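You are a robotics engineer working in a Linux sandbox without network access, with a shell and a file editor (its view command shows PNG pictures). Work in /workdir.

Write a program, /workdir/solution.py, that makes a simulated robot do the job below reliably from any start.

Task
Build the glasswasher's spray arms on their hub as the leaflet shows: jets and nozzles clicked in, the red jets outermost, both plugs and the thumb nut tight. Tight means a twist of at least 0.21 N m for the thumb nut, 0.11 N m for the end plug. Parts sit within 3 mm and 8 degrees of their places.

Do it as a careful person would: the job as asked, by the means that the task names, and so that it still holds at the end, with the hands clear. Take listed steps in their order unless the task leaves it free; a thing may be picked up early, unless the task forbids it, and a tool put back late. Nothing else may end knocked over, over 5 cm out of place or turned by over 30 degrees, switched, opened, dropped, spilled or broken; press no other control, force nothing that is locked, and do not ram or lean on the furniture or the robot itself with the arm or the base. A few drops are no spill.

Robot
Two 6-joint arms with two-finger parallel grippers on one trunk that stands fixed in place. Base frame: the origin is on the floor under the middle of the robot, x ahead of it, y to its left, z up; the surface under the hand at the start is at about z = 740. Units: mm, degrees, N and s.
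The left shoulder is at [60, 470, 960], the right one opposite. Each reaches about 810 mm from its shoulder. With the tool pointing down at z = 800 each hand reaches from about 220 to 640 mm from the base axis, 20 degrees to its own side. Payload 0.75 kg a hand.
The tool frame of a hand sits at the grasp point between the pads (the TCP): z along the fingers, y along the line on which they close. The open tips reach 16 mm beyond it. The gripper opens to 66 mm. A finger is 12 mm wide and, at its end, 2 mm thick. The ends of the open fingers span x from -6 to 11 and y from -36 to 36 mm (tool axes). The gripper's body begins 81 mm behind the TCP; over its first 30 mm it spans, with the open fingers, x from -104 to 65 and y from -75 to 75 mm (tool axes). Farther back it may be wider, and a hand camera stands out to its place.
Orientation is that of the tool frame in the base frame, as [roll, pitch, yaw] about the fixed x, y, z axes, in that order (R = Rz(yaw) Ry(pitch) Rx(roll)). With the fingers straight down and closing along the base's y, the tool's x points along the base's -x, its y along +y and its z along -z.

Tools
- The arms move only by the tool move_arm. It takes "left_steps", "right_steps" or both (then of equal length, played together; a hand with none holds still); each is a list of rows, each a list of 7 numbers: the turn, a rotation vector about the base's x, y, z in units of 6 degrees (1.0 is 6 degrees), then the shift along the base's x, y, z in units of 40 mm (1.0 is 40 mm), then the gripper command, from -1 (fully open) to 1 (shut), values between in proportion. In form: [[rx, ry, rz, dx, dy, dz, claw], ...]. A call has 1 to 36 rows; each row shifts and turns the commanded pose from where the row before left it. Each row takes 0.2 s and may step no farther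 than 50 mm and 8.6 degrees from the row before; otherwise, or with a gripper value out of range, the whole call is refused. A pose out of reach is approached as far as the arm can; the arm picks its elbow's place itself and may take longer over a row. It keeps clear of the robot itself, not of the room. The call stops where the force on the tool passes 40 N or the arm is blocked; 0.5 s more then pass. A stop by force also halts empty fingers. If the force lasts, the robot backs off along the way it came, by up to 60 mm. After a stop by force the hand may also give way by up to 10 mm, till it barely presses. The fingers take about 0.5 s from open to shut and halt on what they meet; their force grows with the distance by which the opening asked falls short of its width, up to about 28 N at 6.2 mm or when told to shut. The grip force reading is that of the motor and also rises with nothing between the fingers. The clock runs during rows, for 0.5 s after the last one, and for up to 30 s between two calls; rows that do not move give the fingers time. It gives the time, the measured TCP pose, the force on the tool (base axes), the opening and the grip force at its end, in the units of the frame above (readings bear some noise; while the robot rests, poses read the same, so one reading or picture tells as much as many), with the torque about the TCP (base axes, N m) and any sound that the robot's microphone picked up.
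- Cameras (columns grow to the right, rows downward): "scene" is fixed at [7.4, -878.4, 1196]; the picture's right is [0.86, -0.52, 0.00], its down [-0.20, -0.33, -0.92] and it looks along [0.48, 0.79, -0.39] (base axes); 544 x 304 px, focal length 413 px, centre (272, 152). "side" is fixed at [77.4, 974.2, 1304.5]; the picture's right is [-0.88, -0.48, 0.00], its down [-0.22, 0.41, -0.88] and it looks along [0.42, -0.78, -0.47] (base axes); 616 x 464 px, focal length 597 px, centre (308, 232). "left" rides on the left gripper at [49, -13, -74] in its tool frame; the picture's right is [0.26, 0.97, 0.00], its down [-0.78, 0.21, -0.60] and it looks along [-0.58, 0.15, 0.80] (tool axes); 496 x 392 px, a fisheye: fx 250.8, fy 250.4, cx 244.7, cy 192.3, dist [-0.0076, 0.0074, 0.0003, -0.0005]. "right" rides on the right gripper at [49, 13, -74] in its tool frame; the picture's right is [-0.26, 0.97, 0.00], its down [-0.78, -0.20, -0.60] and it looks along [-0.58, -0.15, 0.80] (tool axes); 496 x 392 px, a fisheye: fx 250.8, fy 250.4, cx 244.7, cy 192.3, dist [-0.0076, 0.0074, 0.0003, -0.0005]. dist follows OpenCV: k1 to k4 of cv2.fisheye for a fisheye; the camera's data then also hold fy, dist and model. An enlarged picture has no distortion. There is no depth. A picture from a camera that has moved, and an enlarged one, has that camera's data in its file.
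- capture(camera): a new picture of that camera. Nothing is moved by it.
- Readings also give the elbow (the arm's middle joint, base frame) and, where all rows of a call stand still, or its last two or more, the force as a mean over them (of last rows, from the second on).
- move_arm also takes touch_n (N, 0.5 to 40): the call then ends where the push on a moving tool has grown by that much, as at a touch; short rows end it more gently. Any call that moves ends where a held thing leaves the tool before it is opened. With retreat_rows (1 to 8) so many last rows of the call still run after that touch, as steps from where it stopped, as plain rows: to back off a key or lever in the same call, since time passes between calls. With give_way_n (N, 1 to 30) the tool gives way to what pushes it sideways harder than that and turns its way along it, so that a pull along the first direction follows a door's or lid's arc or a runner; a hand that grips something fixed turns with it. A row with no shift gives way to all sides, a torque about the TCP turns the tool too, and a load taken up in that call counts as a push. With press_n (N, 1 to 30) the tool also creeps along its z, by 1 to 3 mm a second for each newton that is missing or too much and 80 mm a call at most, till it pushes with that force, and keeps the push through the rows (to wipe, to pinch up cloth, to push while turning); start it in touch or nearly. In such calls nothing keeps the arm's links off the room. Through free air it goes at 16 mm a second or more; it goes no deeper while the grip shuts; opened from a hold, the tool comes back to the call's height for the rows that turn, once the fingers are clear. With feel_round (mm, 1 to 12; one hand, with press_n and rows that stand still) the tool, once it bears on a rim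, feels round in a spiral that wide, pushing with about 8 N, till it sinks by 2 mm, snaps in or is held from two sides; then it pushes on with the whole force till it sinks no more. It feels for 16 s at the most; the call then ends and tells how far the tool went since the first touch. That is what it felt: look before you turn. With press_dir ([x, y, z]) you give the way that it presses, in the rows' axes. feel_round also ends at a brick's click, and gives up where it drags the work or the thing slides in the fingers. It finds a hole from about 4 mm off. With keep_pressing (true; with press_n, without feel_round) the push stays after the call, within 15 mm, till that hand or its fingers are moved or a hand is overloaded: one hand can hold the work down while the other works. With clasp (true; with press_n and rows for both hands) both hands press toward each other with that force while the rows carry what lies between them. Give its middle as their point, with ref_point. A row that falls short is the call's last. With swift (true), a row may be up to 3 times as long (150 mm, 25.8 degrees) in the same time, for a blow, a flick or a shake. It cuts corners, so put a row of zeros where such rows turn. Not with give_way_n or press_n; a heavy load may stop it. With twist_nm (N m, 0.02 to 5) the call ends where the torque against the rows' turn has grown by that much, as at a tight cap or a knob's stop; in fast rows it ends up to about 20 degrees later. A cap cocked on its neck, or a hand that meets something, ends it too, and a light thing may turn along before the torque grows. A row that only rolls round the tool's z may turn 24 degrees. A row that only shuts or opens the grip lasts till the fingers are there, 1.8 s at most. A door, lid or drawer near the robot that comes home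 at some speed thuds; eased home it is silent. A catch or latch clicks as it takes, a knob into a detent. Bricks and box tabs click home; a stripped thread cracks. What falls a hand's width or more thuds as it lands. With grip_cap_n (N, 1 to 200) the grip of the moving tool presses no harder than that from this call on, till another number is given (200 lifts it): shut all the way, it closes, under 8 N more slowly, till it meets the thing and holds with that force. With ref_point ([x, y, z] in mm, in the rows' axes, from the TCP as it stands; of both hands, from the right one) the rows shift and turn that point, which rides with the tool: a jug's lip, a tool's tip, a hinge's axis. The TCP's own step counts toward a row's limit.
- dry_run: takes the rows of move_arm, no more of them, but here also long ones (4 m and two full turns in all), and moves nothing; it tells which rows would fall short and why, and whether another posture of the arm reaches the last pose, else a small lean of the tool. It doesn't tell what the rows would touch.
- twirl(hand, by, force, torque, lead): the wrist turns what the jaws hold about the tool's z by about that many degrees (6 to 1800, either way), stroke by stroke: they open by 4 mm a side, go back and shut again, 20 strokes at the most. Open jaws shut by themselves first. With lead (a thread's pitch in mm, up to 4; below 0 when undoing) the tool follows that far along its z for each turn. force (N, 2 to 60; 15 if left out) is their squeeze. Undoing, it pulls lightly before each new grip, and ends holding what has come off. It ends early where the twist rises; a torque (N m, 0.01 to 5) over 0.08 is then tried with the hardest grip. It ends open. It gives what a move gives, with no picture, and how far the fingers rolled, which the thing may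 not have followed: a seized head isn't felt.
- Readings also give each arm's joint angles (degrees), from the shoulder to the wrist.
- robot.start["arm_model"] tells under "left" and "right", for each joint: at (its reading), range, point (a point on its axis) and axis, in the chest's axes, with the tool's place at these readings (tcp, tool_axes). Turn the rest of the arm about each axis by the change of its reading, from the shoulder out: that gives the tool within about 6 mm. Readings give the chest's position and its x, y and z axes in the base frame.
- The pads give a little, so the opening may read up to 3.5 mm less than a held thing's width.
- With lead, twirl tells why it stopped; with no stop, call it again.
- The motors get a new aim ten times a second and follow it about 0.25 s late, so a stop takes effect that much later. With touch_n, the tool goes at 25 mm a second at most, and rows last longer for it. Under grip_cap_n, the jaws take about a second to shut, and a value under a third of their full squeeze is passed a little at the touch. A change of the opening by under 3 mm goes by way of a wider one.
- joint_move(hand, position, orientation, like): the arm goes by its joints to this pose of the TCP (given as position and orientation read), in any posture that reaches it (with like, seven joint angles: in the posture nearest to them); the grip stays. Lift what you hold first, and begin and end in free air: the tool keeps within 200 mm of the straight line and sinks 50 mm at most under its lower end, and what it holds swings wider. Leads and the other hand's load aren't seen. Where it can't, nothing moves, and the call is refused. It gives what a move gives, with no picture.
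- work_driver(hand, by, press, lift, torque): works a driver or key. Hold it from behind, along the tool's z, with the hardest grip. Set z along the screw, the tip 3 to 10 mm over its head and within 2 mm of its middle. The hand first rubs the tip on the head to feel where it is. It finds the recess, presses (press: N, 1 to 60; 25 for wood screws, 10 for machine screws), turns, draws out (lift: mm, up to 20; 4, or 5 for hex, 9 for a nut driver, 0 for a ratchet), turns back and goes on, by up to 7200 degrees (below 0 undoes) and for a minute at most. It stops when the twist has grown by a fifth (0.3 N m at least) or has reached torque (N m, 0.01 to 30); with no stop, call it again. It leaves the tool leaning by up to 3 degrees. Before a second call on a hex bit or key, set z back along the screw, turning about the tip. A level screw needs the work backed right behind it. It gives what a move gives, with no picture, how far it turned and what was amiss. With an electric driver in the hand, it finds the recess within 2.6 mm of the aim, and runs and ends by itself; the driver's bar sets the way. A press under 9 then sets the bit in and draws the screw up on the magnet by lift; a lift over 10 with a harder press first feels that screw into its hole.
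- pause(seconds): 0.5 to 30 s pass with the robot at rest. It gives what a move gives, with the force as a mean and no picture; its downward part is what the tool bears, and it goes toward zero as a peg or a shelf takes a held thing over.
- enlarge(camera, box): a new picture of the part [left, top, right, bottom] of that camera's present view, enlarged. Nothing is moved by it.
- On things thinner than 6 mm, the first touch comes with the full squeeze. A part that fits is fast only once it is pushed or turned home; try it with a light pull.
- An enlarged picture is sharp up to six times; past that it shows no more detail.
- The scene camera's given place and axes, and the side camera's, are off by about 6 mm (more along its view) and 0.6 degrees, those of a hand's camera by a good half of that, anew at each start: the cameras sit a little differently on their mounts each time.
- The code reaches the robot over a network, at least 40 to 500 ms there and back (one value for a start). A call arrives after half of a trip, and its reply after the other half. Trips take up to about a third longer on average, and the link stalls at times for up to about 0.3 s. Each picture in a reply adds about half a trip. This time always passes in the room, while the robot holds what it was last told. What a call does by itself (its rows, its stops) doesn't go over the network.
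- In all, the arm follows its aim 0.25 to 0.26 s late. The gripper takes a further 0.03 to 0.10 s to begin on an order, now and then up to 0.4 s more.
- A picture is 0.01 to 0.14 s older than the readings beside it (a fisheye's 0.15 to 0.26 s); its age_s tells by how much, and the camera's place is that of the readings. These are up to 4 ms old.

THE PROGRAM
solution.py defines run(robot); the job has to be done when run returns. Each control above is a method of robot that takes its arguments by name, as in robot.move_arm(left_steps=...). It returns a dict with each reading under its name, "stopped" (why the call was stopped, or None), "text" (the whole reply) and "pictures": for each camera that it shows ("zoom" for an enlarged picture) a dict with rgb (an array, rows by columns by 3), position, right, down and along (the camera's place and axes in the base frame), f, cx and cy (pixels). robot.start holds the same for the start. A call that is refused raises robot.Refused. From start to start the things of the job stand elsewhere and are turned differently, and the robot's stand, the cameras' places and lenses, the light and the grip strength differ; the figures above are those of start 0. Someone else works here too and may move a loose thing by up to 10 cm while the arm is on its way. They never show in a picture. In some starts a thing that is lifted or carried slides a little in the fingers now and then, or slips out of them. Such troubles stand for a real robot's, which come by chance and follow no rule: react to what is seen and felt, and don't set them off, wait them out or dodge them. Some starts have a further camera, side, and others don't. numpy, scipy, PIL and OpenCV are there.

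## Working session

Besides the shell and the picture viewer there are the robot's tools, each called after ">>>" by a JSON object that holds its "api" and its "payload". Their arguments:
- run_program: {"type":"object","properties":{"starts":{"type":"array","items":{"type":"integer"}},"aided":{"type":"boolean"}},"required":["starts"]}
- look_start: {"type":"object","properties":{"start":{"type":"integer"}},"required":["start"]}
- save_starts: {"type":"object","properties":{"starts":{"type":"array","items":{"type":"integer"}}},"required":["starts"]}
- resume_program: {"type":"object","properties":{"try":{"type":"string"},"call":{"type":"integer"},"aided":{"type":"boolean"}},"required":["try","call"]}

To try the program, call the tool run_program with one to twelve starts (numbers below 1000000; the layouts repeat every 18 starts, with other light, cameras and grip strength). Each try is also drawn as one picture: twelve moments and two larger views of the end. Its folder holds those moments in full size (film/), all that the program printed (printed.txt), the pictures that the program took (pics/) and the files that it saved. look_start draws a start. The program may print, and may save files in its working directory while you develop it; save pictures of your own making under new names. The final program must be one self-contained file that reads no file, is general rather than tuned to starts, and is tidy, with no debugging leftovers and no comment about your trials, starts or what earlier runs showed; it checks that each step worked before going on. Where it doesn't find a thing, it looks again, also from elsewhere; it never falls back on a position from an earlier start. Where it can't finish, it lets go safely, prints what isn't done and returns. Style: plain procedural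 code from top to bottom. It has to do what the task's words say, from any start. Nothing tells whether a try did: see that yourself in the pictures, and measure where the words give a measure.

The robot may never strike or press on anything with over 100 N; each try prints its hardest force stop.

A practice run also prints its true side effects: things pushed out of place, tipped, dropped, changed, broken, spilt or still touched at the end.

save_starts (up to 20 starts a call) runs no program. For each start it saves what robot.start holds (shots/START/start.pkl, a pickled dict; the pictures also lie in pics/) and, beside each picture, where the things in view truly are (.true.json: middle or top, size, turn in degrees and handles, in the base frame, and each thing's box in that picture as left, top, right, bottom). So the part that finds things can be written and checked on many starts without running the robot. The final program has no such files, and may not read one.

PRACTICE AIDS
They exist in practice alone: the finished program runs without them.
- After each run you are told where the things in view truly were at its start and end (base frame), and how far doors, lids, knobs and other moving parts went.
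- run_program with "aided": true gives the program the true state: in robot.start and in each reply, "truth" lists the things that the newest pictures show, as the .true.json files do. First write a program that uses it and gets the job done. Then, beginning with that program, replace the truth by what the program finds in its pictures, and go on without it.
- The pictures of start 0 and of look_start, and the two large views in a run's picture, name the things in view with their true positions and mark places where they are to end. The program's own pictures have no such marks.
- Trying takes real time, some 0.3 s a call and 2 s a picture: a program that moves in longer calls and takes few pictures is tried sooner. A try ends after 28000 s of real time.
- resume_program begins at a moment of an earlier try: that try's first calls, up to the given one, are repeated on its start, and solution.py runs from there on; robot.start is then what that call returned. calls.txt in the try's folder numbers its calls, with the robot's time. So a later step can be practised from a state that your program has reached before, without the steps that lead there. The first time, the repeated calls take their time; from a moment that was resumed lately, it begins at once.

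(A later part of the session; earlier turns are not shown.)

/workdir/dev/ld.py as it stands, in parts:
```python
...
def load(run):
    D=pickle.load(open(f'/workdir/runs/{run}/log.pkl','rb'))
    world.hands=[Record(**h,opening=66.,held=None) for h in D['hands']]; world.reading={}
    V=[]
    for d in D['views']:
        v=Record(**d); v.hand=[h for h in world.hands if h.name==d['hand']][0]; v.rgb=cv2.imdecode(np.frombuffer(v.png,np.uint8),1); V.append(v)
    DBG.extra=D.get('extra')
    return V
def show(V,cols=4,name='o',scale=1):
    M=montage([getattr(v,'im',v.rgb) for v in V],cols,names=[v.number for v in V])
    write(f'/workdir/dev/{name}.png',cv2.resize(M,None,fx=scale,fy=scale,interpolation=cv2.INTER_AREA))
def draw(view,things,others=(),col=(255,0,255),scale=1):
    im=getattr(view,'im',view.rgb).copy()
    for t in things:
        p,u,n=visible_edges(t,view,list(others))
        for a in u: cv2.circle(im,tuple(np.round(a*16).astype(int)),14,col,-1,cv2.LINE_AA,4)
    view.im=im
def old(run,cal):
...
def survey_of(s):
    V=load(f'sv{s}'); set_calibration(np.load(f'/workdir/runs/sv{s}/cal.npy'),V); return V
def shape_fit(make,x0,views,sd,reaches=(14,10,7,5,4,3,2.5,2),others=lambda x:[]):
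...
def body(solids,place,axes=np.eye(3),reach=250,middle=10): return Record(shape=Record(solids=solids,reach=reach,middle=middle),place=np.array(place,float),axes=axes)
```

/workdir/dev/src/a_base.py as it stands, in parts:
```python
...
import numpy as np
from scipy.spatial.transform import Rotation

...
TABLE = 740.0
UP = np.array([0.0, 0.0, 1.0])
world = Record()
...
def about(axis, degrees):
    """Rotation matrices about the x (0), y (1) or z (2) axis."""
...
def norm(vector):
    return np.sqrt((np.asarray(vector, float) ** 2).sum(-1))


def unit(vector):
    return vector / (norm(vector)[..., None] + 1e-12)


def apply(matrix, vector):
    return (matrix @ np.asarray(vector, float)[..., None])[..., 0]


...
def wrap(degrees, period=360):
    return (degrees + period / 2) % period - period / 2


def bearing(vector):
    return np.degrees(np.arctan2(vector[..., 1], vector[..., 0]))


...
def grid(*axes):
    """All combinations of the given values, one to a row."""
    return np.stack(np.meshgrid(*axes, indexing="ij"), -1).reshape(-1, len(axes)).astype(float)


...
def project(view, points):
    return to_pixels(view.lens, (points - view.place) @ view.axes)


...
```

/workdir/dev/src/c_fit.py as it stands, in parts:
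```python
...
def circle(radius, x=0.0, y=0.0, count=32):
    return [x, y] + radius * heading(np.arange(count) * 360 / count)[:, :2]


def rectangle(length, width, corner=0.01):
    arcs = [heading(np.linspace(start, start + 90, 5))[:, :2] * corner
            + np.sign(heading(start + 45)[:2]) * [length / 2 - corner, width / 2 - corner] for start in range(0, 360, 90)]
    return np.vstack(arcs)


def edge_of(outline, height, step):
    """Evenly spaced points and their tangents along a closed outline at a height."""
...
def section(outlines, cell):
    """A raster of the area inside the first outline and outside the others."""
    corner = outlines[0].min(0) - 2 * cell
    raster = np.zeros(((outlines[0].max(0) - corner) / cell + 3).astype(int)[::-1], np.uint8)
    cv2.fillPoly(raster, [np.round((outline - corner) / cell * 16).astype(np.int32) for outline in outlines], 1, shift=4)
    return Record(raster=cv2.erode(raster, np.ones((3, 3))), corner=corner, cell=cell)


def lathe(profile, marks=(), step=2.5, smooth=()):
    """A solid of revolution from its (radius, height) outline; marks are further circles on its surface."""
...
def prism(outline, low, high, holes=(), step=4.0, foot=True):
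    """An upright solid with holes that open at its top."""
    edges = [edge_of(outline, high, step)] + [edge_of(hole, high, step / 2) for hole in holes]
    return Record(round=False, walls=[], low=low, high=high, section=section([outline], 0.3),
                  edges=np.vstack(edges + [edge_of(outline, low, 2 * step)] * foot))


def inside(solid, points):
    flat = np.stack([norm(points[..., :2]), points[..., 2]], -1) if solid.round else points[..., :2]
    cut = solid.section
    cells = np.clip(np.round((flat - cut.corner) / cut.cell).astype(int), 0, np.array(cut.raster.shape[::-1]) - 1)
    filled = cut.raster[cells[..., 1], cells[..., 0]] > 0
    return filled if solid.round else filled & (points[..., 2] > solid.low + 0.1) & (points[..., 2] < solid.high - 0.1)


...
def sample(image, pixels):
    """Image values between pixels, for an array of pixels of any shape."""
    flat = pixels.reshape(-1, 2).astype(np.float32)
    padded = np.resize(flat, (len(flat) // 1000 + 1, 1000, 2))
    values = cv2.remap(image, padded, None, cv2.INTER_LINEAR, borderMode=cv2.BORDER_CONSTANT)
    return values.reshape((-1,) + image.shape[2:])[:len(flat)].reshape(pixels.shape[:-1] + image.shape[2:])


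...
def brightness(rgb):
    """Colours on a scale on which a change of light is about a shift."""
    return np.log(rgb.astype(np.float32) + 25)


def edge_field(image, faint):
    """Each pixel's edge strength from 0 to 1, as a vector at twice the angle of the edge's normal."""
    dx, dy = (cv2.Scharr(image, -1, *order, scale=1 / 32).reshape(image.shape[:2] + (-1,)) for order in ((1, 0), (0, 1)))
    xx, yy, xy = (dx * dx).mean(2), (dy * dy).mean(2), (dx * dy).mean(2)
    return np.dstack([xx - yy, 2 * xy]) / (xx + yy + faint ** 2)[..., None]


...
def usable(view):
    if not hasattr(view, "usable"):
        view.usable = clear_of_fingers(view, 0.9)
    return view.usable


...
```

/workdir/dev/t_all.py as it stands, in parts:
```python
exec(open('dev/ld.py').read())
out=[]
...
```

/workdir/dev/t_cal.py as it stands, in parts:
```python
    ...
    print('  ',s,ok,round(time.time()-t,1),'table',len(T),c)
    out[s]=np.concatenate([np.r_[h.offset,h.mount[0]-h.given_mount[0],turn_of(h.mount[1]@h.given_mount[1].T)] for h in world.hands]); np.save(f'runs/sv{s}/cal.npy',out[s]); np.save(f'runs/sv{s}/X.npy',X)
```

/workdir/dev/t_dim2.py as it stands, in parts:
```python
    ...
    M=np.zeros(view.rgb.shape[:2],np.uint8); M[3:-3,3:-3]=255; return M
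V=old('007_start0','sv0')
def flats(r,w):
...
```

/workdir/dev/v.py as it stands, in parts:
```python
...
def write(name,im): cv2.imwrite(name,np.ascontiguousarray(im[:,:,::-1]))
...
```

View /workdir/dev/o.png

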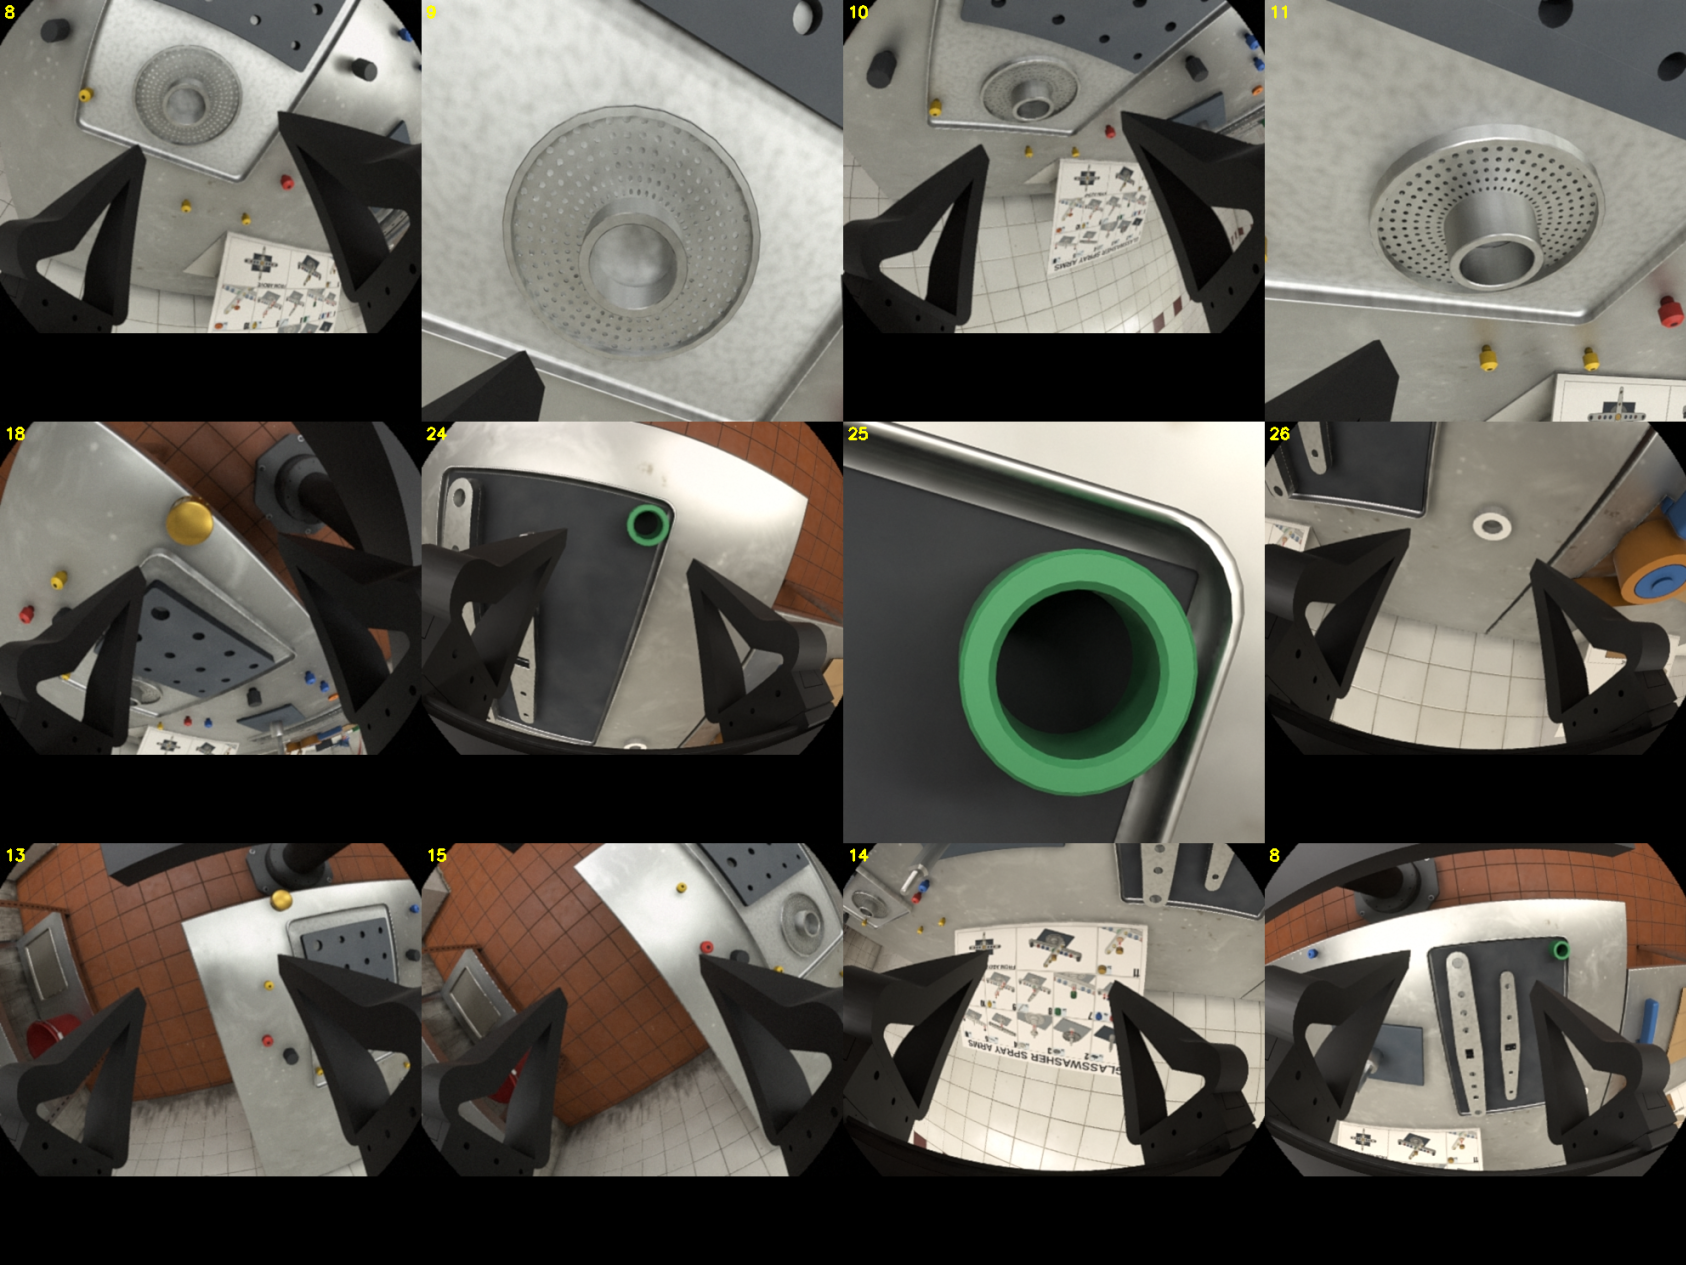

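```bash
cd /workdir; cat > dev/t_x.py <<'EOF'
exec(open('dev/ld.py').read())
S=survey_of(0); V=old('007_start0','sv0')
def loop(L,W,r,z): return Record(round=False,walls=[],low=0,high=0,section=section([rectangle(1,1)],.3),edges=edge_of(rectangle(L,W,r),z,6))
def T(n,x0,vs,sd):
    mk=lambda x:[body([loop(x[4],x[5],x[6],0)],x[:3],about(2,x[3]))]
    x,s=shape_fit(mk,np.array(x0,float),vs,sd,reaches=(8,8,6,5,4,3,2.5,2)); print(n,x,s); return mk(x)
A=T('rack',[396,-280,762,0,140,190,4],S+[V[i] for i in (8,9,10,11,12,13,18)],[5,5,5,2,5,5,2])
B=T('rtray',[466,-280,754,0,325,225,10],S+[V[i] for i in (8,9,10,11,12,13,18)],[5,5,5,2,5,5,2])
C=T('ltray',[508,376,756,0,380,230,10],S+[V[i] for i in (24,25,26,28,30,36,38)],[5,5,5,2,5,5,2])
out=[V[i] for i in (10,11,12,13,18,24,25,30)]
for v in out: draw(v,A+B+C)
show(out,4,scale=.85)
import collections
for s in (0,4,9,16):
    X=np.load(f'runs/sv{s}/X.npy'); X=X[(X[:,0]>680)&(X[:,0]<1000)&(X[:,2]>755)&(abs(X[:,1])<500)]
    best=None; rng=np.random.default_rng(0)
    for _ in range(300):
        p=X[rng.choice(len(X),3)]; n=unit(np.cross(p[1]-p[0],p[2]-p[0])); m=abs((X-p[0])@n)<3
        if norm(n)>.5 and(best is None or m.sum()>best[0].sum()): best=m,n
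    P=X[best[0]]; c=P.mean(0); n=np.linalg.svd(P-c)[2][2]; n*=np.sign(n[2]); u=unit(np.cross(UP,n)); w=np.cross(n,u)
    print(s,len(X),len(P),'slope',np.degrees(np.arccos(n[2])).round(1),'yaw',bearing(-n).round(1),np.percentile((P-c)@u,[1,99]),np.percentile(P[:,2],[1,99]),c-w*(c[2]-740)/w[2])
    X=np.load(f'runs/sv{s}/X.npy'); X=X[(X[:,0]<250)&(X[:,0]>-100)&(X[:,2]>600)]; print(len(X),X[:8])
EOF
python3 dev/t_x.py
```

```text
rack [ 397.4 -278.2  753.4    0.1  141.7  190.3    6.6] [0.1 0.1 0.1 0.1 0.1 0.2 0.8]
rtray [ 462.6 -278.1  748.5   -0.   322.6  228.2   12.8] [0.1 0.1 0.1 0.  0.2 0.1 0.5]
ltray [508.3 377.3 751.   -1.2 380.9 236.3  11.9] [0.1 0.  0.1 0.  0.2 0.1 0.6]
0 2220 2085 slope 59.9 yaw -3.6 [-243.9  135.9] [757.  958.5] [746.4  35.2 740. ]
1 [[219.2  -1.3 865. ]]
4 2750 2548 slope 59.5 yaw -0.9 [-255.7  132.9] [758.1 973.8] [744.7  49.1 740. ]
8 [[ 238.8  -49.3  817.1]
 [ 166.2 -429.3  840.4]
 [ 170.2 -601.5  770.2]
 [ 173.  -599.6  773.4]
 [ 173.  -599.6  773.4]
 [ 174.4 -599.9  829. ]
 [ 146.3  -16.3  737.1]
 [ 184.2  591.9  830.7]]
9 2931 2746 slope 59.7 yaw -11.8 [-210.1  165.4] [757.9 981.2] [734.8  10.  740. ]
0 []
16 988 895 slope 59.8 yaw 6.8 [-127.4  266.4] [755.7 992. ] [ 736.  -220.5  740. ]
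3 [[ 190.8 -593.5  833.7]
 [ 166.9  597.8  831.2]
 [ 118.8 -193.9  609.5]]
```

View /workdir/dev/o.png

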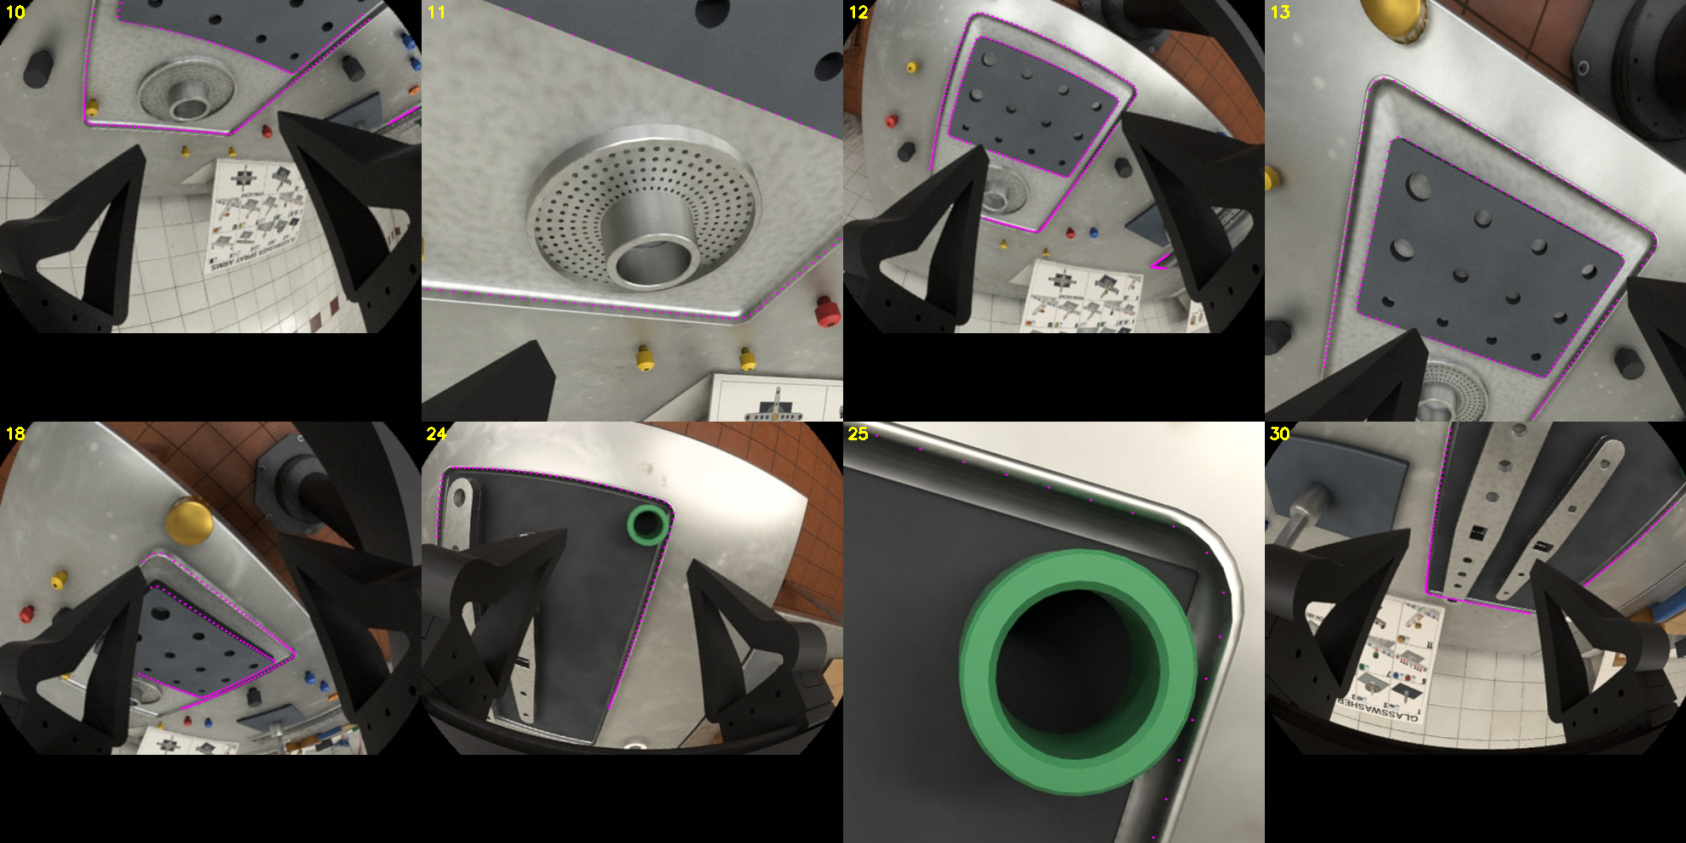

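```bash
cd /workdir
cat >> dev/ld.py <<'EOF'
def truths(V):
    T=[]
    for v in V:
        for t in v.truth or []:
            if not any(t['name']==u['name'] and norm(np.subtract(t['centre'],u['centre']))<12 for u in T): T.append(t)
    return T
EOF
cat > dev/t_x.py <<'EOF'
exec(open('dev/ld.py').read())
import collections
np.set_printoptions(precision=2)
C=collections.defaultdict(list); 
for s in range(18):
    S=survey_of(s); T=truths(S); G=grid(np.arange(320,740,10.),np.arange(-450,450,10.),[740]); W={}
    for h in world.hands:
        px=[]; med=[]
        for v in S:
            if v.hand is h:
                u=project(v,G); m=sample(usable(v),u)==255; px.append(sample(v.rgb,u)[m]); med.append(np.median(v.rgb[usable(v)==0][:,1]))
        px=np.vstack(px).astype(float); px=px[(px[:,1]>np.percentile(px[:,1],45))&(px[:,1]<np.percentile(px[:,1],70))]; W[h.name]=np.median(px,0)
    print(s,len(T),W, [t['name'] for t in T if t['name'] not in('wash jet','drive jet','end plug','rinse nozzle','spray arm hub','scrap screen','bearing ring','wash arm','spacer sleeve','rinse arm','thrust washer','thumb nut')],sum(t['name']=='rinse nozzle' for t in T))
    for t in T:
        for v in S:
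            c=np.array(t['centre'],float); off={'spray arm hub':apply(about(2,t['yaw']),[70,40,-66]),'thrust washer':[10,0,4],'bearing ring':[15,0,6],'spacer sleeve':[12.5,0,12]}.get(t['name'],0); c=c+off
            u=project(v,c)
            if norm(c-v.place)<400 and sample(usable(v),u[None])[0]==255:
                k=u.round().astype(int); C[t['name']].append(np.median(v.rgb[k[1]-1:k[1]+2,k[0]-1:k[0]+2].reshape(-1,3),0)/W[v.hand.name])
    for v in S:
        u=project(v,np.array([[150.,300*v.hand.side,0]]))
        if sample(usable(v),u)[0]==255: C['floor'].append(sample(v.rgb,u)[0]/W[v.hand.name])
for n,c in C.items():
    c=np.array(c); h=cv2.cvtColor(c[None].astype(np.float32),cv2.COLOR_RGB2HSV)[0]; h[:,0]=wrap(h[:,0]-120)+120
    print(n,len(c),'H',np.percentile(h[:,0],[8,50,92]).round(),'S',np.percentile(h[:,1],[8,50,92]),'V',np.percentile(h[:,2],[8,50,92]))
EOF
python3 dev/t_x.py
```

```text
0 16 {'left': array([158., 152., 139.]), 'right': array([138., 136., 127.])} [] 0
1 16 {'left': array([151., 153., 143.]), 'right': array([145., 150., 144.])} [] 0
2 16 {'left': array([157., 159., 155.]), 'right': array([153., 156., 153.])} [] 0
3 16 {'left': array([161., 158., 147.]), 'right': array([145., 144., 135.])} [] 0
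4 16 {'left': array([134., 136., 134.]), 'right': array([153., 153., 147.])} [] 0
5 16 {'left': array([172., 170., 156.]), 'right': array([160., 158., 144.])} [] 0
6 16 {'left': array([147., 152., 149.]), 'right': array([129., 135., 132.])} [] 0
7 16 {'left': array([122., 128., 120.]), 'right': array([141., 148., 139.])} [] 0
8 16 {'left': array([148., 144., 128.]), 'right': array([155., 153., 137.])} [] 0
9 16 {'left': array([136., 135., 123.]), 'right': array([156., 161., 150.])} [] 0
10 16 {'left': array([154., 153., 143.]), 'right': array([154., 157., 149.])} [] 0
11 16 {'left': array([135., 138., 129.]), 'right': array([146., 152., 141.])} [] 0
12 16 {'left': array([161., 160., 149.]), 'right': array([161., 162., 153.])} [] 0
13 16 {'left': array([151., 163., 170.]), 'right': array([151., 159., 162.])} [] 0
14 16 {'left': array([137., 140., 138.]), 'right': array([143., 146., 142.])} [] 0
15 16 {'left': array([152., 140., 125.]), 'right': array([140., 137., 125.])} [] 0
16 16 {'left': array([138., 140., 134.]), 'right': array([130., 133., 128.])} [] 0
17 16 {'left': array([118., 122., 116.]), 'right': array([131., 136., 131.])} [] 0
spray arm hub 64 H [212. 214. 218.] S [0.18 0.21 0.23] V [0.56 0.63 0.78]
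scrap screen 72 H [211. 225. 235.] S [0.04 0.06 0.07] V [0.87 1.14 1.48]
bearing ring 61 H [ 46. 252. 285.] S [0.01 0.02 0.05] V [0.85 1.46 1.74]
wash arm 86 H [ 21. 199. 241.] S [0.01 0.06 0.28] V [0.08 0.36 1.26]
spacer sleeve 88 H [138. 144. 200.] S [0.06 0.4  0.61] V [0.32 0.85 1.14]
rinse arm 84 H [ 38. 211. 231.] S [0.01 0.07 0.3 ] V [0.13 0.27 1.23]
thrust washer 69 H [19. 25. 27.] S [0.33 0.63 0.75] V [0.95 1.41 1.64]
thumb nut 53 H [41. 42. 48.] S [0.53 0.61 0.66] V [0.95 1.33 1.65]
wash jet 268 H [219. 221. 224.] S [0.18 0.62 0.68] V [0.66 1.04 1.29]
drive jet 157 H [-4.  2.  4.] S [0.09 0.58 0.67] V [0.6  1.06 1.32]
end plug 130 H [196. 221. 239.] S [0.05 0.09 0.12] V [0.26 0.42 0.62]
floor 232 H [ 14. 221. 240.] S [0.04 0.1  0.46] V [0.5  0.81 1.71]
```

```bash
cd /workdir; cat > dev/src/d_things.py <<'EOF'
# ---------------------------------------------------------------- the things of the job

def block(length, width, corner, low, high, wall=1e3):
    """A rounded box for keeping clear of; with a wall it is hollow."""
    return length / 2, width / 2, corner, low, high, wall


def drum(radius, low, high, wall=1e3):
    return block(2 * radius, 2 * radius, radius, low, high, wall)


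def shape_of(solids, blocks, **more):
    blocks = np.array(blocks, float)
    height, spread = blocks[:, 4].max(), (norm(blocks[:, :2] - blocks[:, 2:3]) + blocks[:, 2]).max()
    return Record(**{"solids": solids, "blocks": blocks, "height": height, "middle": height / 2, "spread": spread,
                     "reach": np.hypot(spread, height) + 1, "round": solids[0].round, "hue": None, "stem": 0.0, **more})


def stemmed(profile, hue, marks=()):
    """A jet, nozzle or plug: a head that the fingers hold, on a stem."""
    (radius, stem), (_, shoulder), height = profile[4], profile[5], profile[-1][1]
    return shape_of([lathe(profile, marks, 1.5)], [drum(profile[3][0], 0, stem), drum(radius, stem, height)],
                    profile=profile, hue=hue, stem=stem, width=2 * radius, band=(stem, shoulder))


def bush(profile, hue):
    radius, height = np.max(profile, 0)
    return shape_of([lathe(profile, step=2)], [drum(radius, 0, height)], profile=profile, hue=hue, width=2 * radius,
                    band=(0, height))


def spray_arm(length, width, end, height, slot, holes):
    corners = np.vstack([circle(width / 2), circle(end, length / 2 - end), circle(end, end - length / 2)])
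    outline = cv2.convexHull(corners.astype(np.float32))[:, 0].astype(float)
    holes = [rectangle(*slot)] + [circle(radius, side * x) for x, radius in holes for side in (-1, 1)]
    return shape_of([prism(outline, 0, height, holes)], [block(length, width / 2 + end, end, 0, height),
                                                         block(length / 3, width, 5, 0, height)],
                    width=width, band=(0, height))


def spindle(radius, flat):
    return np.clip(circle(radius, count=64), [-radius, -flat], [radius, flat])


def tray(length, width, floor, rim):
    return shape_of([prism(rectangle(length - 4, width - 4, 12), rim - 3, rim - 2, step=8, foot=False)],
                    [block(length, width, 12, 0, floor), block(length, width, 12, 0, rim, 5)])


JET = [(0, 0), (3.5, 0), (5, 3), (5, 8.5), (9, 8.5), (9, 19.6), (6, 22.8), (0, 22.8)]
NOZZLE = [(0, 0), (2.6, 0), (3.9, 2.5), (3.9, 7.5), (7.5, 7.5), (7.5, 17), (4.5, 20), (0, 20)]
PLUG = [(0, 0), (5.3, 0), (7.75, 2.5), (7.75, 10.3), (12.2, 10.3), (12.2, 31.7), (0, 31.7)]
SCREEN = [(19.2, 0), (58.5, 0), (58.5, 7.5), (55, 7.5), (55, 1.5), (23.6, 1.5), (23.6, 26), (19.2, 26)]
SHAPES = {
    "hub": shape_of([prism(rectangle(200, 140, 2), 0, 10), lathe([(0, 10), (18, 10), (18, 48), (15, 54), (0, 54)], step=2),
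                     prism(spindle(10, 7.2), 54, 127, step=1.5), prism(spindle(8, 5.2), 127, 130, step=1.5, foot=False),
                     lathe([(0, 130), (4, 130), (4, 151), (3, 152), (0, 152)], step=1.5)],
                    [block(200, 140, 2, 0, 10), drum(18, 10, 54), drum(10, 54, 130), drum(4, 130, 152)], middle=10),
    "mat tray": tray(384, 240, 8, 13),
    "steel tray": tray(326, 232, 4, 11),
    "rack": shape_of([prism(rectangle(140, 190, 5), 0, 10, step=6, foot=False)], [block(140, 190, 5, 0, 10)]),
    "scrap screen": shape_of([lathe(SCREEN, step=3)], [drum(58.5, 0, 2), drum(58.5, 0, 7.5, 4), drum(23.6, 0, 26)],
                             width=47.2, band=(6, 26)),
    "bearing ring": bush([(10.5, 0), (20, 0), (20, 12), (11.5, 12), (10.5, 11)], None),
    "spacer sleeve": bush([(10.35, 0), (15, 0), (15, 26), (11.35, 26), (10.35, 25.2)], 143),
    "thrust washer": bush([(4.5, 0), (15, 0), (15, 8), (5.5, 8), (4.5, 7)], 25),
    "thumb nut": bush([(4.5, 0), (16, 0), (16, 18), (14, 20), (0, 20)], 42),
    "wash arm": spray_arm(360, 46, 17.5, 22, (20.8, 14.8), [(48, 5.8), (80, 5.8), (112, 5.8), (162, 8.4)]),
    "rinse arm": spray_arm(280, 36, 11, 16, (14.8, 20.8), [(60, 4.6), (115, 4.6)]),
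    "end plug": stemmed(PLUG, "black"),
    "blue jet": stemmed(JET, 221, [(3.15, 22.9)]),
    "red jet": stemmed(JET, 2, [(3.15, 22.9)]),
    "nozzle": stemmed(NOZZLE, 47, [(2.2, 20.1)]),
}

# The leaflet's steps: the part, and its place (x, y, z) and turn on the hub.
STEPS = ([("scrap screen", (0, 0, 10), 0), ("bearing ring", (0, 0, 54), 0), ("wash arm", (0, 0, 66), 0)]
         + [("end plug", (x, 0, 77.7), 0) for x in (-162, 162)]
         + [("red jet", (x, 0, 79.5), 0) for x in (-112, 112)]
         + [("blue jet", (x, 0, 79.5), 0) for x in (-48, 48, -80, 80)]
         + [("spacer sleeve", (0, 0, 88), 0), ("rinse arm", (0, 0, 114), 90)]
         + [("nozzle", (0, y, 122.5), 0) for y in (-60, 60, -115, 115)]
         + [("thrust washer", (0, 0, 130), 0), ("thumb nut", (0, 0, 138), 0)])


def new_thing(kind, place, axes=np.eye(3)):
    return Record(kind=kind, shape=SHAPES[kind], place=np.array(place, float), axes=axes)


def posed(thing, place, axes):
    return Record(**{**vars(thing), "place": place, "axes": axes})


def middle_of(thing):
    return thing.place + thing.shape.middle * thing.axes[..., 2]


def distance_to(thing, points):
    """How far the points lie outside the thing's blocks; negative inside."""
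    local, nearest = (points - thing.place) @ thing.axes, np.inf
    x, y, z = np.abs(local[..., 0]), np.abs(local[..., 1]), local[..., 2]
    for length, width, corner, low, high, wall in thing.shape.blocks:
        a, b = x - length + corner, y - width + corner
        flat = np.hypot(np.maximum(a, 0), np.maximum(b, 0)) + np.minimum(np.maximum(a, b), 0) - corner
        flat, tall = np.maximum(flat, -wall - flat), np.maximum(low - z, z - high)
        nearest = np.minimum(nearest, np.hypot(np.maximum(flat, 0), np.maximum(tall, 0)) + np.minimum(np.maximum(flat, tall), 0))
    return nearest


EOF
cat > dev/src/e_find.py <<'EOF'
# ---------------------------------------------------------------- finding things from above

CELL, MAP_CORNER, MAP_SIZE = 2.0, np.array([210.0, -900.0]), (320, 900)


def map_points(height):
    cells = grid(np.arange(MAP_SIZE[0]), np.arange(MAP_SIZE[1]))
    return np.c_[MAP_CORNER + CELL * cells, np.full(len(cells), height)].reshape(MAP_SIZE + (3,))


def balance_colours(views):
    """Takes the colour of the steel table in each camera as its grey."""
    points = grid(np.arange(320, 740, 10), np.arange(-450, 450, 10), [TABLE])
    for hand in world.hands:
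        seen = [(view, project(view, points)) for view in views if view.hand is hand]
        colours = np.vstack([sample(view.rgb, pixels)[sample(usable(view), pixels) == 255] for view, pixels in seen])
        low, high = np.percentile(colours[:, 1], [45, 70])
        hand.grey = np.median(colours[(colours[:, 1] >= low) & (colours[:, 1] <= high)], 0).astype(np.float32)


def colour_share(hand, rgb, hue):
    """How much each pixel has of a part's colour, from 0 to 1."""
    tone, depth, light = cv2.split(cv2.cvtColor(rgb.astype(np.float32) / hand.grey, cv2.COLOR_RGB2HSV))
    if hue == "black":
        return np.clip((0.75 - light) / 0.4, 0, 1) * np.clip((0.45 - depth) / 0.15, 0, 1)
    off = np.abs((tone - hue + 180) % 360 - 180) / (1 if hue < 90 else 2.5)
    return np.clip((13 - off) / 6, 0, 1) * np.clip((depth - 0.27) / 0.2, 0, 1) * np.clip((light - 0.1) / 0.15, 0, 1)


def top_view(views, height, hues=()):
    """The mean edges and colours of the views, as they fall on a level plane."""
    points, total = map_points(height)[::4, ::4], np.full(MAP_SIZE, 0.05, np.float32)
    sums = {key: np.zeros(MAP_SIZE, np.complex64 if key == "edges" else np.float32) for key in ("edges",) + tuple(hues)}
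    for view in views:
        line = points - view.place
        coarse = np.dstack([project(view, points), (250 / norm(line)) ** 2 * np.abs(unit(line)[..., 2]) ** 2
                            * (line @ view.axes[:, 2] > 0)]).astype(np.float32)
        fine = cv2.warpAffine(coarse, np.array([[4.0, 0, 0], [0, 4, 0]]), MAP_SIZE[::-1], borderMode=cv2.BORDER_REPLICATE)
        pixels = np.ascontiguousarray(fine[..., :2])
        weight = fine[..., 2] * (cv2.erode(cv2.remap(usable(view), pixels, None, cv2.INTER_NEAREST), np.ones((3, 3))) > 0)
        rgb = cv2.remap(cv2.GaussianBlur(view.rgb, (0, 0), 0.6), pixels, None, cv2.INTER_LINEAR)
        field = edge_field(brightness(rgb), 0.025)
        sums["edges"] += weight * (-field[..., 0] + 1j * field[..., 1])
        for hue in hues:
            sums[hue] += weight * colour_share(view.hand, rgb, hue)
        total += weight
    return {key: value / total for key, value in sums.items()}


def peaks(score, apart, count):
    """Values and cells of the highest peaks that lie so many mm apart."""
    score, found = score.copy(), []
    for _ in range(count):
        row, column = np.unravel_index(score.argmax(), score.shape)
        found.append((float(score[row, column]), (row, column)))
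        cv2.circle(score, (int(column), int(row)), int(apart / CELL), -9, -1)
    return found


def match_outline(kind, edges, height, yaws, count=3):
    """The best places of a shape whose top edges lie on the plane of the edge map."""
    solid = SHAPES[kind].solids[0]
    level = 7.5 if kind == "scrap screen" else solid.edges[:, 2].max()
    outline = solid.edges[np.abs(solid.edges[:, 2] - level) < 0.1]
    spectrum = fft2(cv2.GaussianBlur(edges.real, (0, 0), 0.8) + 1j * cv2.GaussianBlur(edges.imag, (0, 0), 0.8))
    scores = []
    for yaw in yaws:
        cells, tangents = outline[:, :3] @ about(2, yaw).T / CELL, outline[:, 3:] @ about(2, yaw).T
        pattern = np.zeros(MAP_SIZE, np.complex64)
        np.add.at(pattern, tuple(cells[:, :2].round().astype(int).T), -(tangents[:, 0] + 1j * tangents[:, 1]) ** 2)
        scores.append(ifft2(spectrum * fft2(pattern).conj()).real / len(outline))
    turns = np.argmax(scores, 0)
    return [(score, new_thing(kind, np.r_[MAP_CORNER + CELL * np.array(cell), height - level], about(2, yaws[turns[cell]])))
            for score, cell in peaks(np.max(scores, 0), 15, count)]


def best_views(views, point, count):
    """The views that show a point free of the fingers and from nearest."""
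    around = point + grid([-25, 0, 25], [-25, 0, 25], [0])
    worth = [np.mean(sample(usable(view), project(view, around)) == 255) ** 2 / norm(point - view.place)
             * (unit(point - view.place) @ view.axes[:, 2] > 0.5) for view in views]
    return [views[i] for i in np.argsort(worth)[::-1][:count]]


EOF
sed -i 's/^from scipy.spatial.transform import Rotation/from scipy.fft import fft2, ifft2\nfrom scipy.spatial.transform import Rotation/' dev/src/a_base.py
cat > dev/t_x.py <<'EOF'
exec(open('dev/ld.py').read())
np.set_printoptions(precision=2)
NM={'hub':'spray arm hub'}
for s in map(int,sys.argv[1].split(',')):
    S=survey_of(s); T=truths(S); balance_colours(S); t0=time.time()
    M={z:top_view(S,z,(221,2,47,25,143,'black') if z==757 else ()) for z in (751,757,763,770)}; t1=time.time(); o=f'{s}: '
    for kind,zs,yaws in [('hub',[751],np.arange(0,180,2)),('mat tray',[751],np.arange(-20,20,1)),('steel tray',[751],np.arange(-20,20,1)),('rack',[751],np.arange(-20,20,2)),('scrap screen',[751],[0]),('bearing ring',[751,757,763],[0]),('wash arm',[763,770],np.arange(0,180,1.5)),('rinse arm',[757,763],np.arange(0,180,1.5))]:
        C=sorted(sum([match_outline(kind,M[z]['edges'],z,yaws) for z in zs],[]),key=lambda c:-c[0]); t=[np.array(t['centre']) for t in T if t['name']==NM.get(kind,kind)]
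        ref=t[0] if t else C[0][1].place; ok=[c for c in C if norm(c[1].place[:2]-ref[:2])<8]; no=[c for c in C if norm(c[1].place[:2]-ref[:2])>=8]
        o+=f"{kind[:5]} {ok[0][0] if ok else 0:.2f}/{no[0][0]:.2f} | "
    print(o,round(t1-t0,1),round(time.time()-t1,1),flush=True)
    if s==int(sys.argv[1].split(',')[0]):
        m=M[757]; write('dev/o.png',np.vstack([np.dstack([abs(M[751]['edges'])]*3),np.dstack([m[2]+m[47]+m[25],m[143]+m[47]+m[25]*.5,m[221]])+m['black'][...,None]*.5])[::-1,::-1].clip(0,1).__mul__(255).astype(np.uint8))
EOF
(OMP_NUM_THREADS=1 python3 dev/t_x.py 11,0,1,2,3,4,5,6,7 & OMP_NUM_THREADS=1 python3 dev/t_x.py 8,9,10,12,13,14,15,16,17; wait)
```

```text
8: hub 0.81/0.71 | mat t 0.80/0.58 | steel 0.77/0.61 | rack 0.80/0.64 | scrap 0.00/0.57 | beari 0.79/0.84 | wash  0.00/0.53 | rinse 0.75/0.48 |  3.7 5.0
11: hub 0.79/0.68 | mat t 0.82/0.52 | steel 0.74/0.64 | rack 0.77/0.55 | scrap 0.00/0.52 | beari 0.00/0.82 | wash  0.52/0.31 | rinse 0.00/0.76 |  3.8 5.0
9: hub 0.75/0.76 | mat t 0.76/0.47 | steel 0.73/0.63 | rack 0.86/0.61 | scrap 0.53/0.32 | beari 0.83/0.66 | wash  0.70/0.46 | rinse 0.43/0.32 |  3.7 4.7
0: hub 0.77/0.77 | mat t 0.82/0.52 | steel 0.76/0.59 | rack 0.86/0.62 | scrap 0.55/0.31 | beari 0.82/0.62 | wash  0.69/0.45 | rinse 0.77/0.49 |  3.7 4.7
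10: hub 0.77/0.71 | mat t 0.79/0.49 | steel 0.73/0.58 | rack 0.75/0.54 | scrap 0.53/0.33 | beari 0.58/0.50 | wash  0.72/0.45 | rinse 0.71/0.46 |  3.7 4.5
1: hub 0.78/0.73 | mat t 0.76/0.54 | steel 0.73/0.58 | rack 0.83/0.70 | scrap 0.50/0.32 | beari 0.76/0.57 | wash  0.74/0.47 | rinse 0.73/0.49 |  3.7 4.4
2: hub 0.82/0.71 | mat t 0.77/0.55 | steel 0.72/0.59 | rack 0.81/0.57 | scrap 0.50/0.35 | beari 0.75/0.57 | wash  0.78/0.48 | rinse 0.78/0.49 |  3.6 4.0
12: hub 0.83/0.73 | mat t 0.79/0.50 | steel 0.76/0.61 | rack 0.79/0.69 | scrap 0.54/0.32 | beari 0.00/0.77 | wash  0.00/0.74 | rinse 0.42/0.76 |  3.7 4.2
3: hub 0.80/0.71 | mat t 0.79/0.55 | steel 0.75/0.64 | rack 0.81/0.66 | scrap 0.00/0.50 | beari 0.88/0.66 | wash  0.71/0.45 | rinse 0.45/0.32 |  3.4 4.1
13: hub 0.79/0.74 | mat t 0.81/0.62 | steel 0.73/0.58 | rack 0.81/0.60 | scrap 0.56/0.30 | beari 0.78/0.59 | wash  0.73/0.46 | rinse 0.74/0.49 |  3.6 4.4
4: hub 0.67/0.74 | mat t 0.76/0.55 | steel 0.68/0.64 | rack 0.82/0.59 | scrap 0.48/0.38 | beari 0.85/0.69 | wash  0.31/0.26 | rinse 0.73/0.46 |  3.6 4.3
14: hub 0.78/0.69 | mat t 0.77/0.52 | steel 0.71/0.58 | rack 0.81/0.57 | scrap 0.00/0.56 | beari 0.00/0.83 | wash  0.72/0.52 | rinse 0.00/0.76 |  3.7 4.4
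5: hub 0.79/0.78 | mat t 0.82/0.60 | steel 0.74/0.61 | rack 0.83/0.67 | scrap 0.55/0.34 | beari 0.86/0.54 | wash  0.53/0.31 | rinse 0.76/0.48 |  3.8 4.5
15: hub 0.80/0.65 | mat t 0.80/0.52 | steel 0.75/0.58 | rack 0.76/0.55 | scrap 0.50/0.34 | beari 0.70/0.66 | wash  0.76/0.47 | rinse 0.77/0.48 |  3.6 4.6
6: hub 0.79/0.67 | mat t 0.72/0.55 | steel 0.72/0.57 | rack 0.78/0.53 | scrap 0.52/0.32 | beari 0.89/0.68 | wash  0.70/0.45 | rinse 0.70/0.48 |  3.8 4.6
16: hub 0.82/0.72 | mat t 0.77/0.58 | steel 0.74/0.58 | rack 0.77/0.55 | scrap 0.00/0.59 | beari 0.81/0.62 | wash  0.58/0.34 | rinse 0.77/0.48 |  3.7 4.6
7: hub 0.00/0.71 | mat t 0.78/0.54 | steel 0.76/0.58 | rack 0.71/0.60 | scrap 0.00/0.53 | beari 0.76/0.57 | wash  0.66/0.44 | rinse 0.66/0.45 |  3.8 4.8
17: hub 0.78/0.71 | mat t 0.79/0.54 | steel 0.75/0.61 | rack 0.82/0.61 | scrap 0.51/0.35 | beari 0.77/0.51 | wash  0.76/0.47 | rinse 0.73/0.47 |  4.0 4.3
```

View /workdir/dev/o.png

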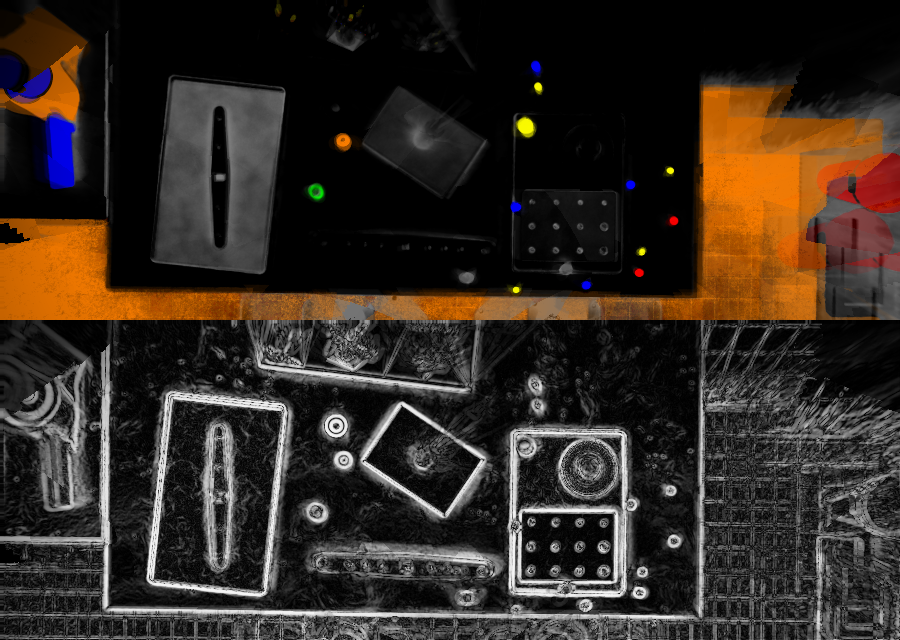

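```bash
cd /workdir; cat > dev/t_x.py <<'EOF'
exec(open('dev/ld.py').read())
NM={'hub':'spray arm hub'}
for s in map(int,sys.argv[1].split(',')):
    S=survey_of(s); T=truths(S); balance_colours(S); t0=time.time()
    M={z:top_view(S,z) for z in (751,757,763,770)}; o=f'{s}: '
    for kind,zs,yaws in [('scrap screen',[751],[0]),('bearing ring',[751,757,763],[0]),('wash arm',[763,770],np.arange(0,180,1.5)),('rinse arm',[757,763],np.arange(0,180,1.5))]:
        C=sorted(sum([match_outline(kind,M[z]['edges'],z,yaws) for z in zs],[]),key=lambda c:-c[0]); t=[np.array(t['centre']) for t in T if t['name']==NM.get(kind,kind)]
        o+=f"{kind[:5]} {middle_of(C[0][1])-t[0]} {len(t)}| "
    print(o)
print(T[:2])
EOF
(OMP_NUM_THREADS=1 python3 dev/t_x.py 8,11,0,4 & OMP_NUM_THREADS=1 python3 dev/t_x.py 12,14,7,1; wait)
```

```text
12: scrap [ 1.  -6.  -0.5] 1| beari [ 9. -7. -3.] 1| wash  [ 8. -5.  0.] 1| rinse [ 9. -6. -1.] 1| 
14: scrap [-5.  -8.  -0.5] 1| beari [ 7. -8. -1.] 1| wash  [ 3. -7.  0.] 1| rinse [ 5. -8. -1.] 1| 
7: scrap [11.   1.  -0.5] 1| beari [5. 2. 5.] 1| wash  [5. 2. 0.] 1| rinse [ 5.  3. -1.] 1| 
1: scrap [ 1.  -4.  -0.5] 1| beari [ 5. -3. -1.] 1| wash  [ 4. -1.  0.] 1| rinse [ 4.  0. -1.] 1| 
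[{'name': 'spray arm hub', 'centre': [545.0, 0.0, 816.0], 'size': [200.0, 140.0, 152.0], 'yaw': -90.0, 'tilt': 0, 'foot_top_z': [740.0, 892.0]}, {'name': 'scrap screen', 'centre': [605.0, -370.0, 757.0], 'size': [117.0, 117.0, 26.0], 'yaw': -90.0, 'tilt': 0, 'foot_top_z': [744.0, 770.0]}]
8: scrap [13.   8.  -0.5] 1| beari [ 1.  8. -1.] 1| wash  [7. 7. 1.] 1| rinse [ 2.  6. -1.] 1| 
11: scrap [-1.  -8.  -0.5] 1| beari [  5. -10.  -1.] 1| wash  [ 1. -5.  1.] 1| rinse [ 8. -8. -1.] 1| 
0: scrap [-1.   2.  -0.5] 1| beari [-3.  2. -1.] 1| wash  [-3.  0.  0.] 1| rinse [-3.  1. -1.] 1| 
4: scrap [-1.  -2.  -0.5] 1| beari [ 3.  0. -9.] 1| wash  [-5.  4.  1.] 1| rinse [ 4.  1. -7.] 1| 
[{'name': 'spray arm hub', 'centre': [501.0, 55.0, 816.0], 'size': [200.0, 140.0, 152.0], 'yaw': -92.0, 'tilt': 0, 'foot_top_z': [740.0, 892.0]}, {'name': 'scrap screen', 'centre': [555.0, -320.0, 757.0], 'size': [117.0, 117.0, 26.0], 'yaw': -90.0, 'tilt': 0, 'foot_top_z': [744.0, 770.0]}]
```

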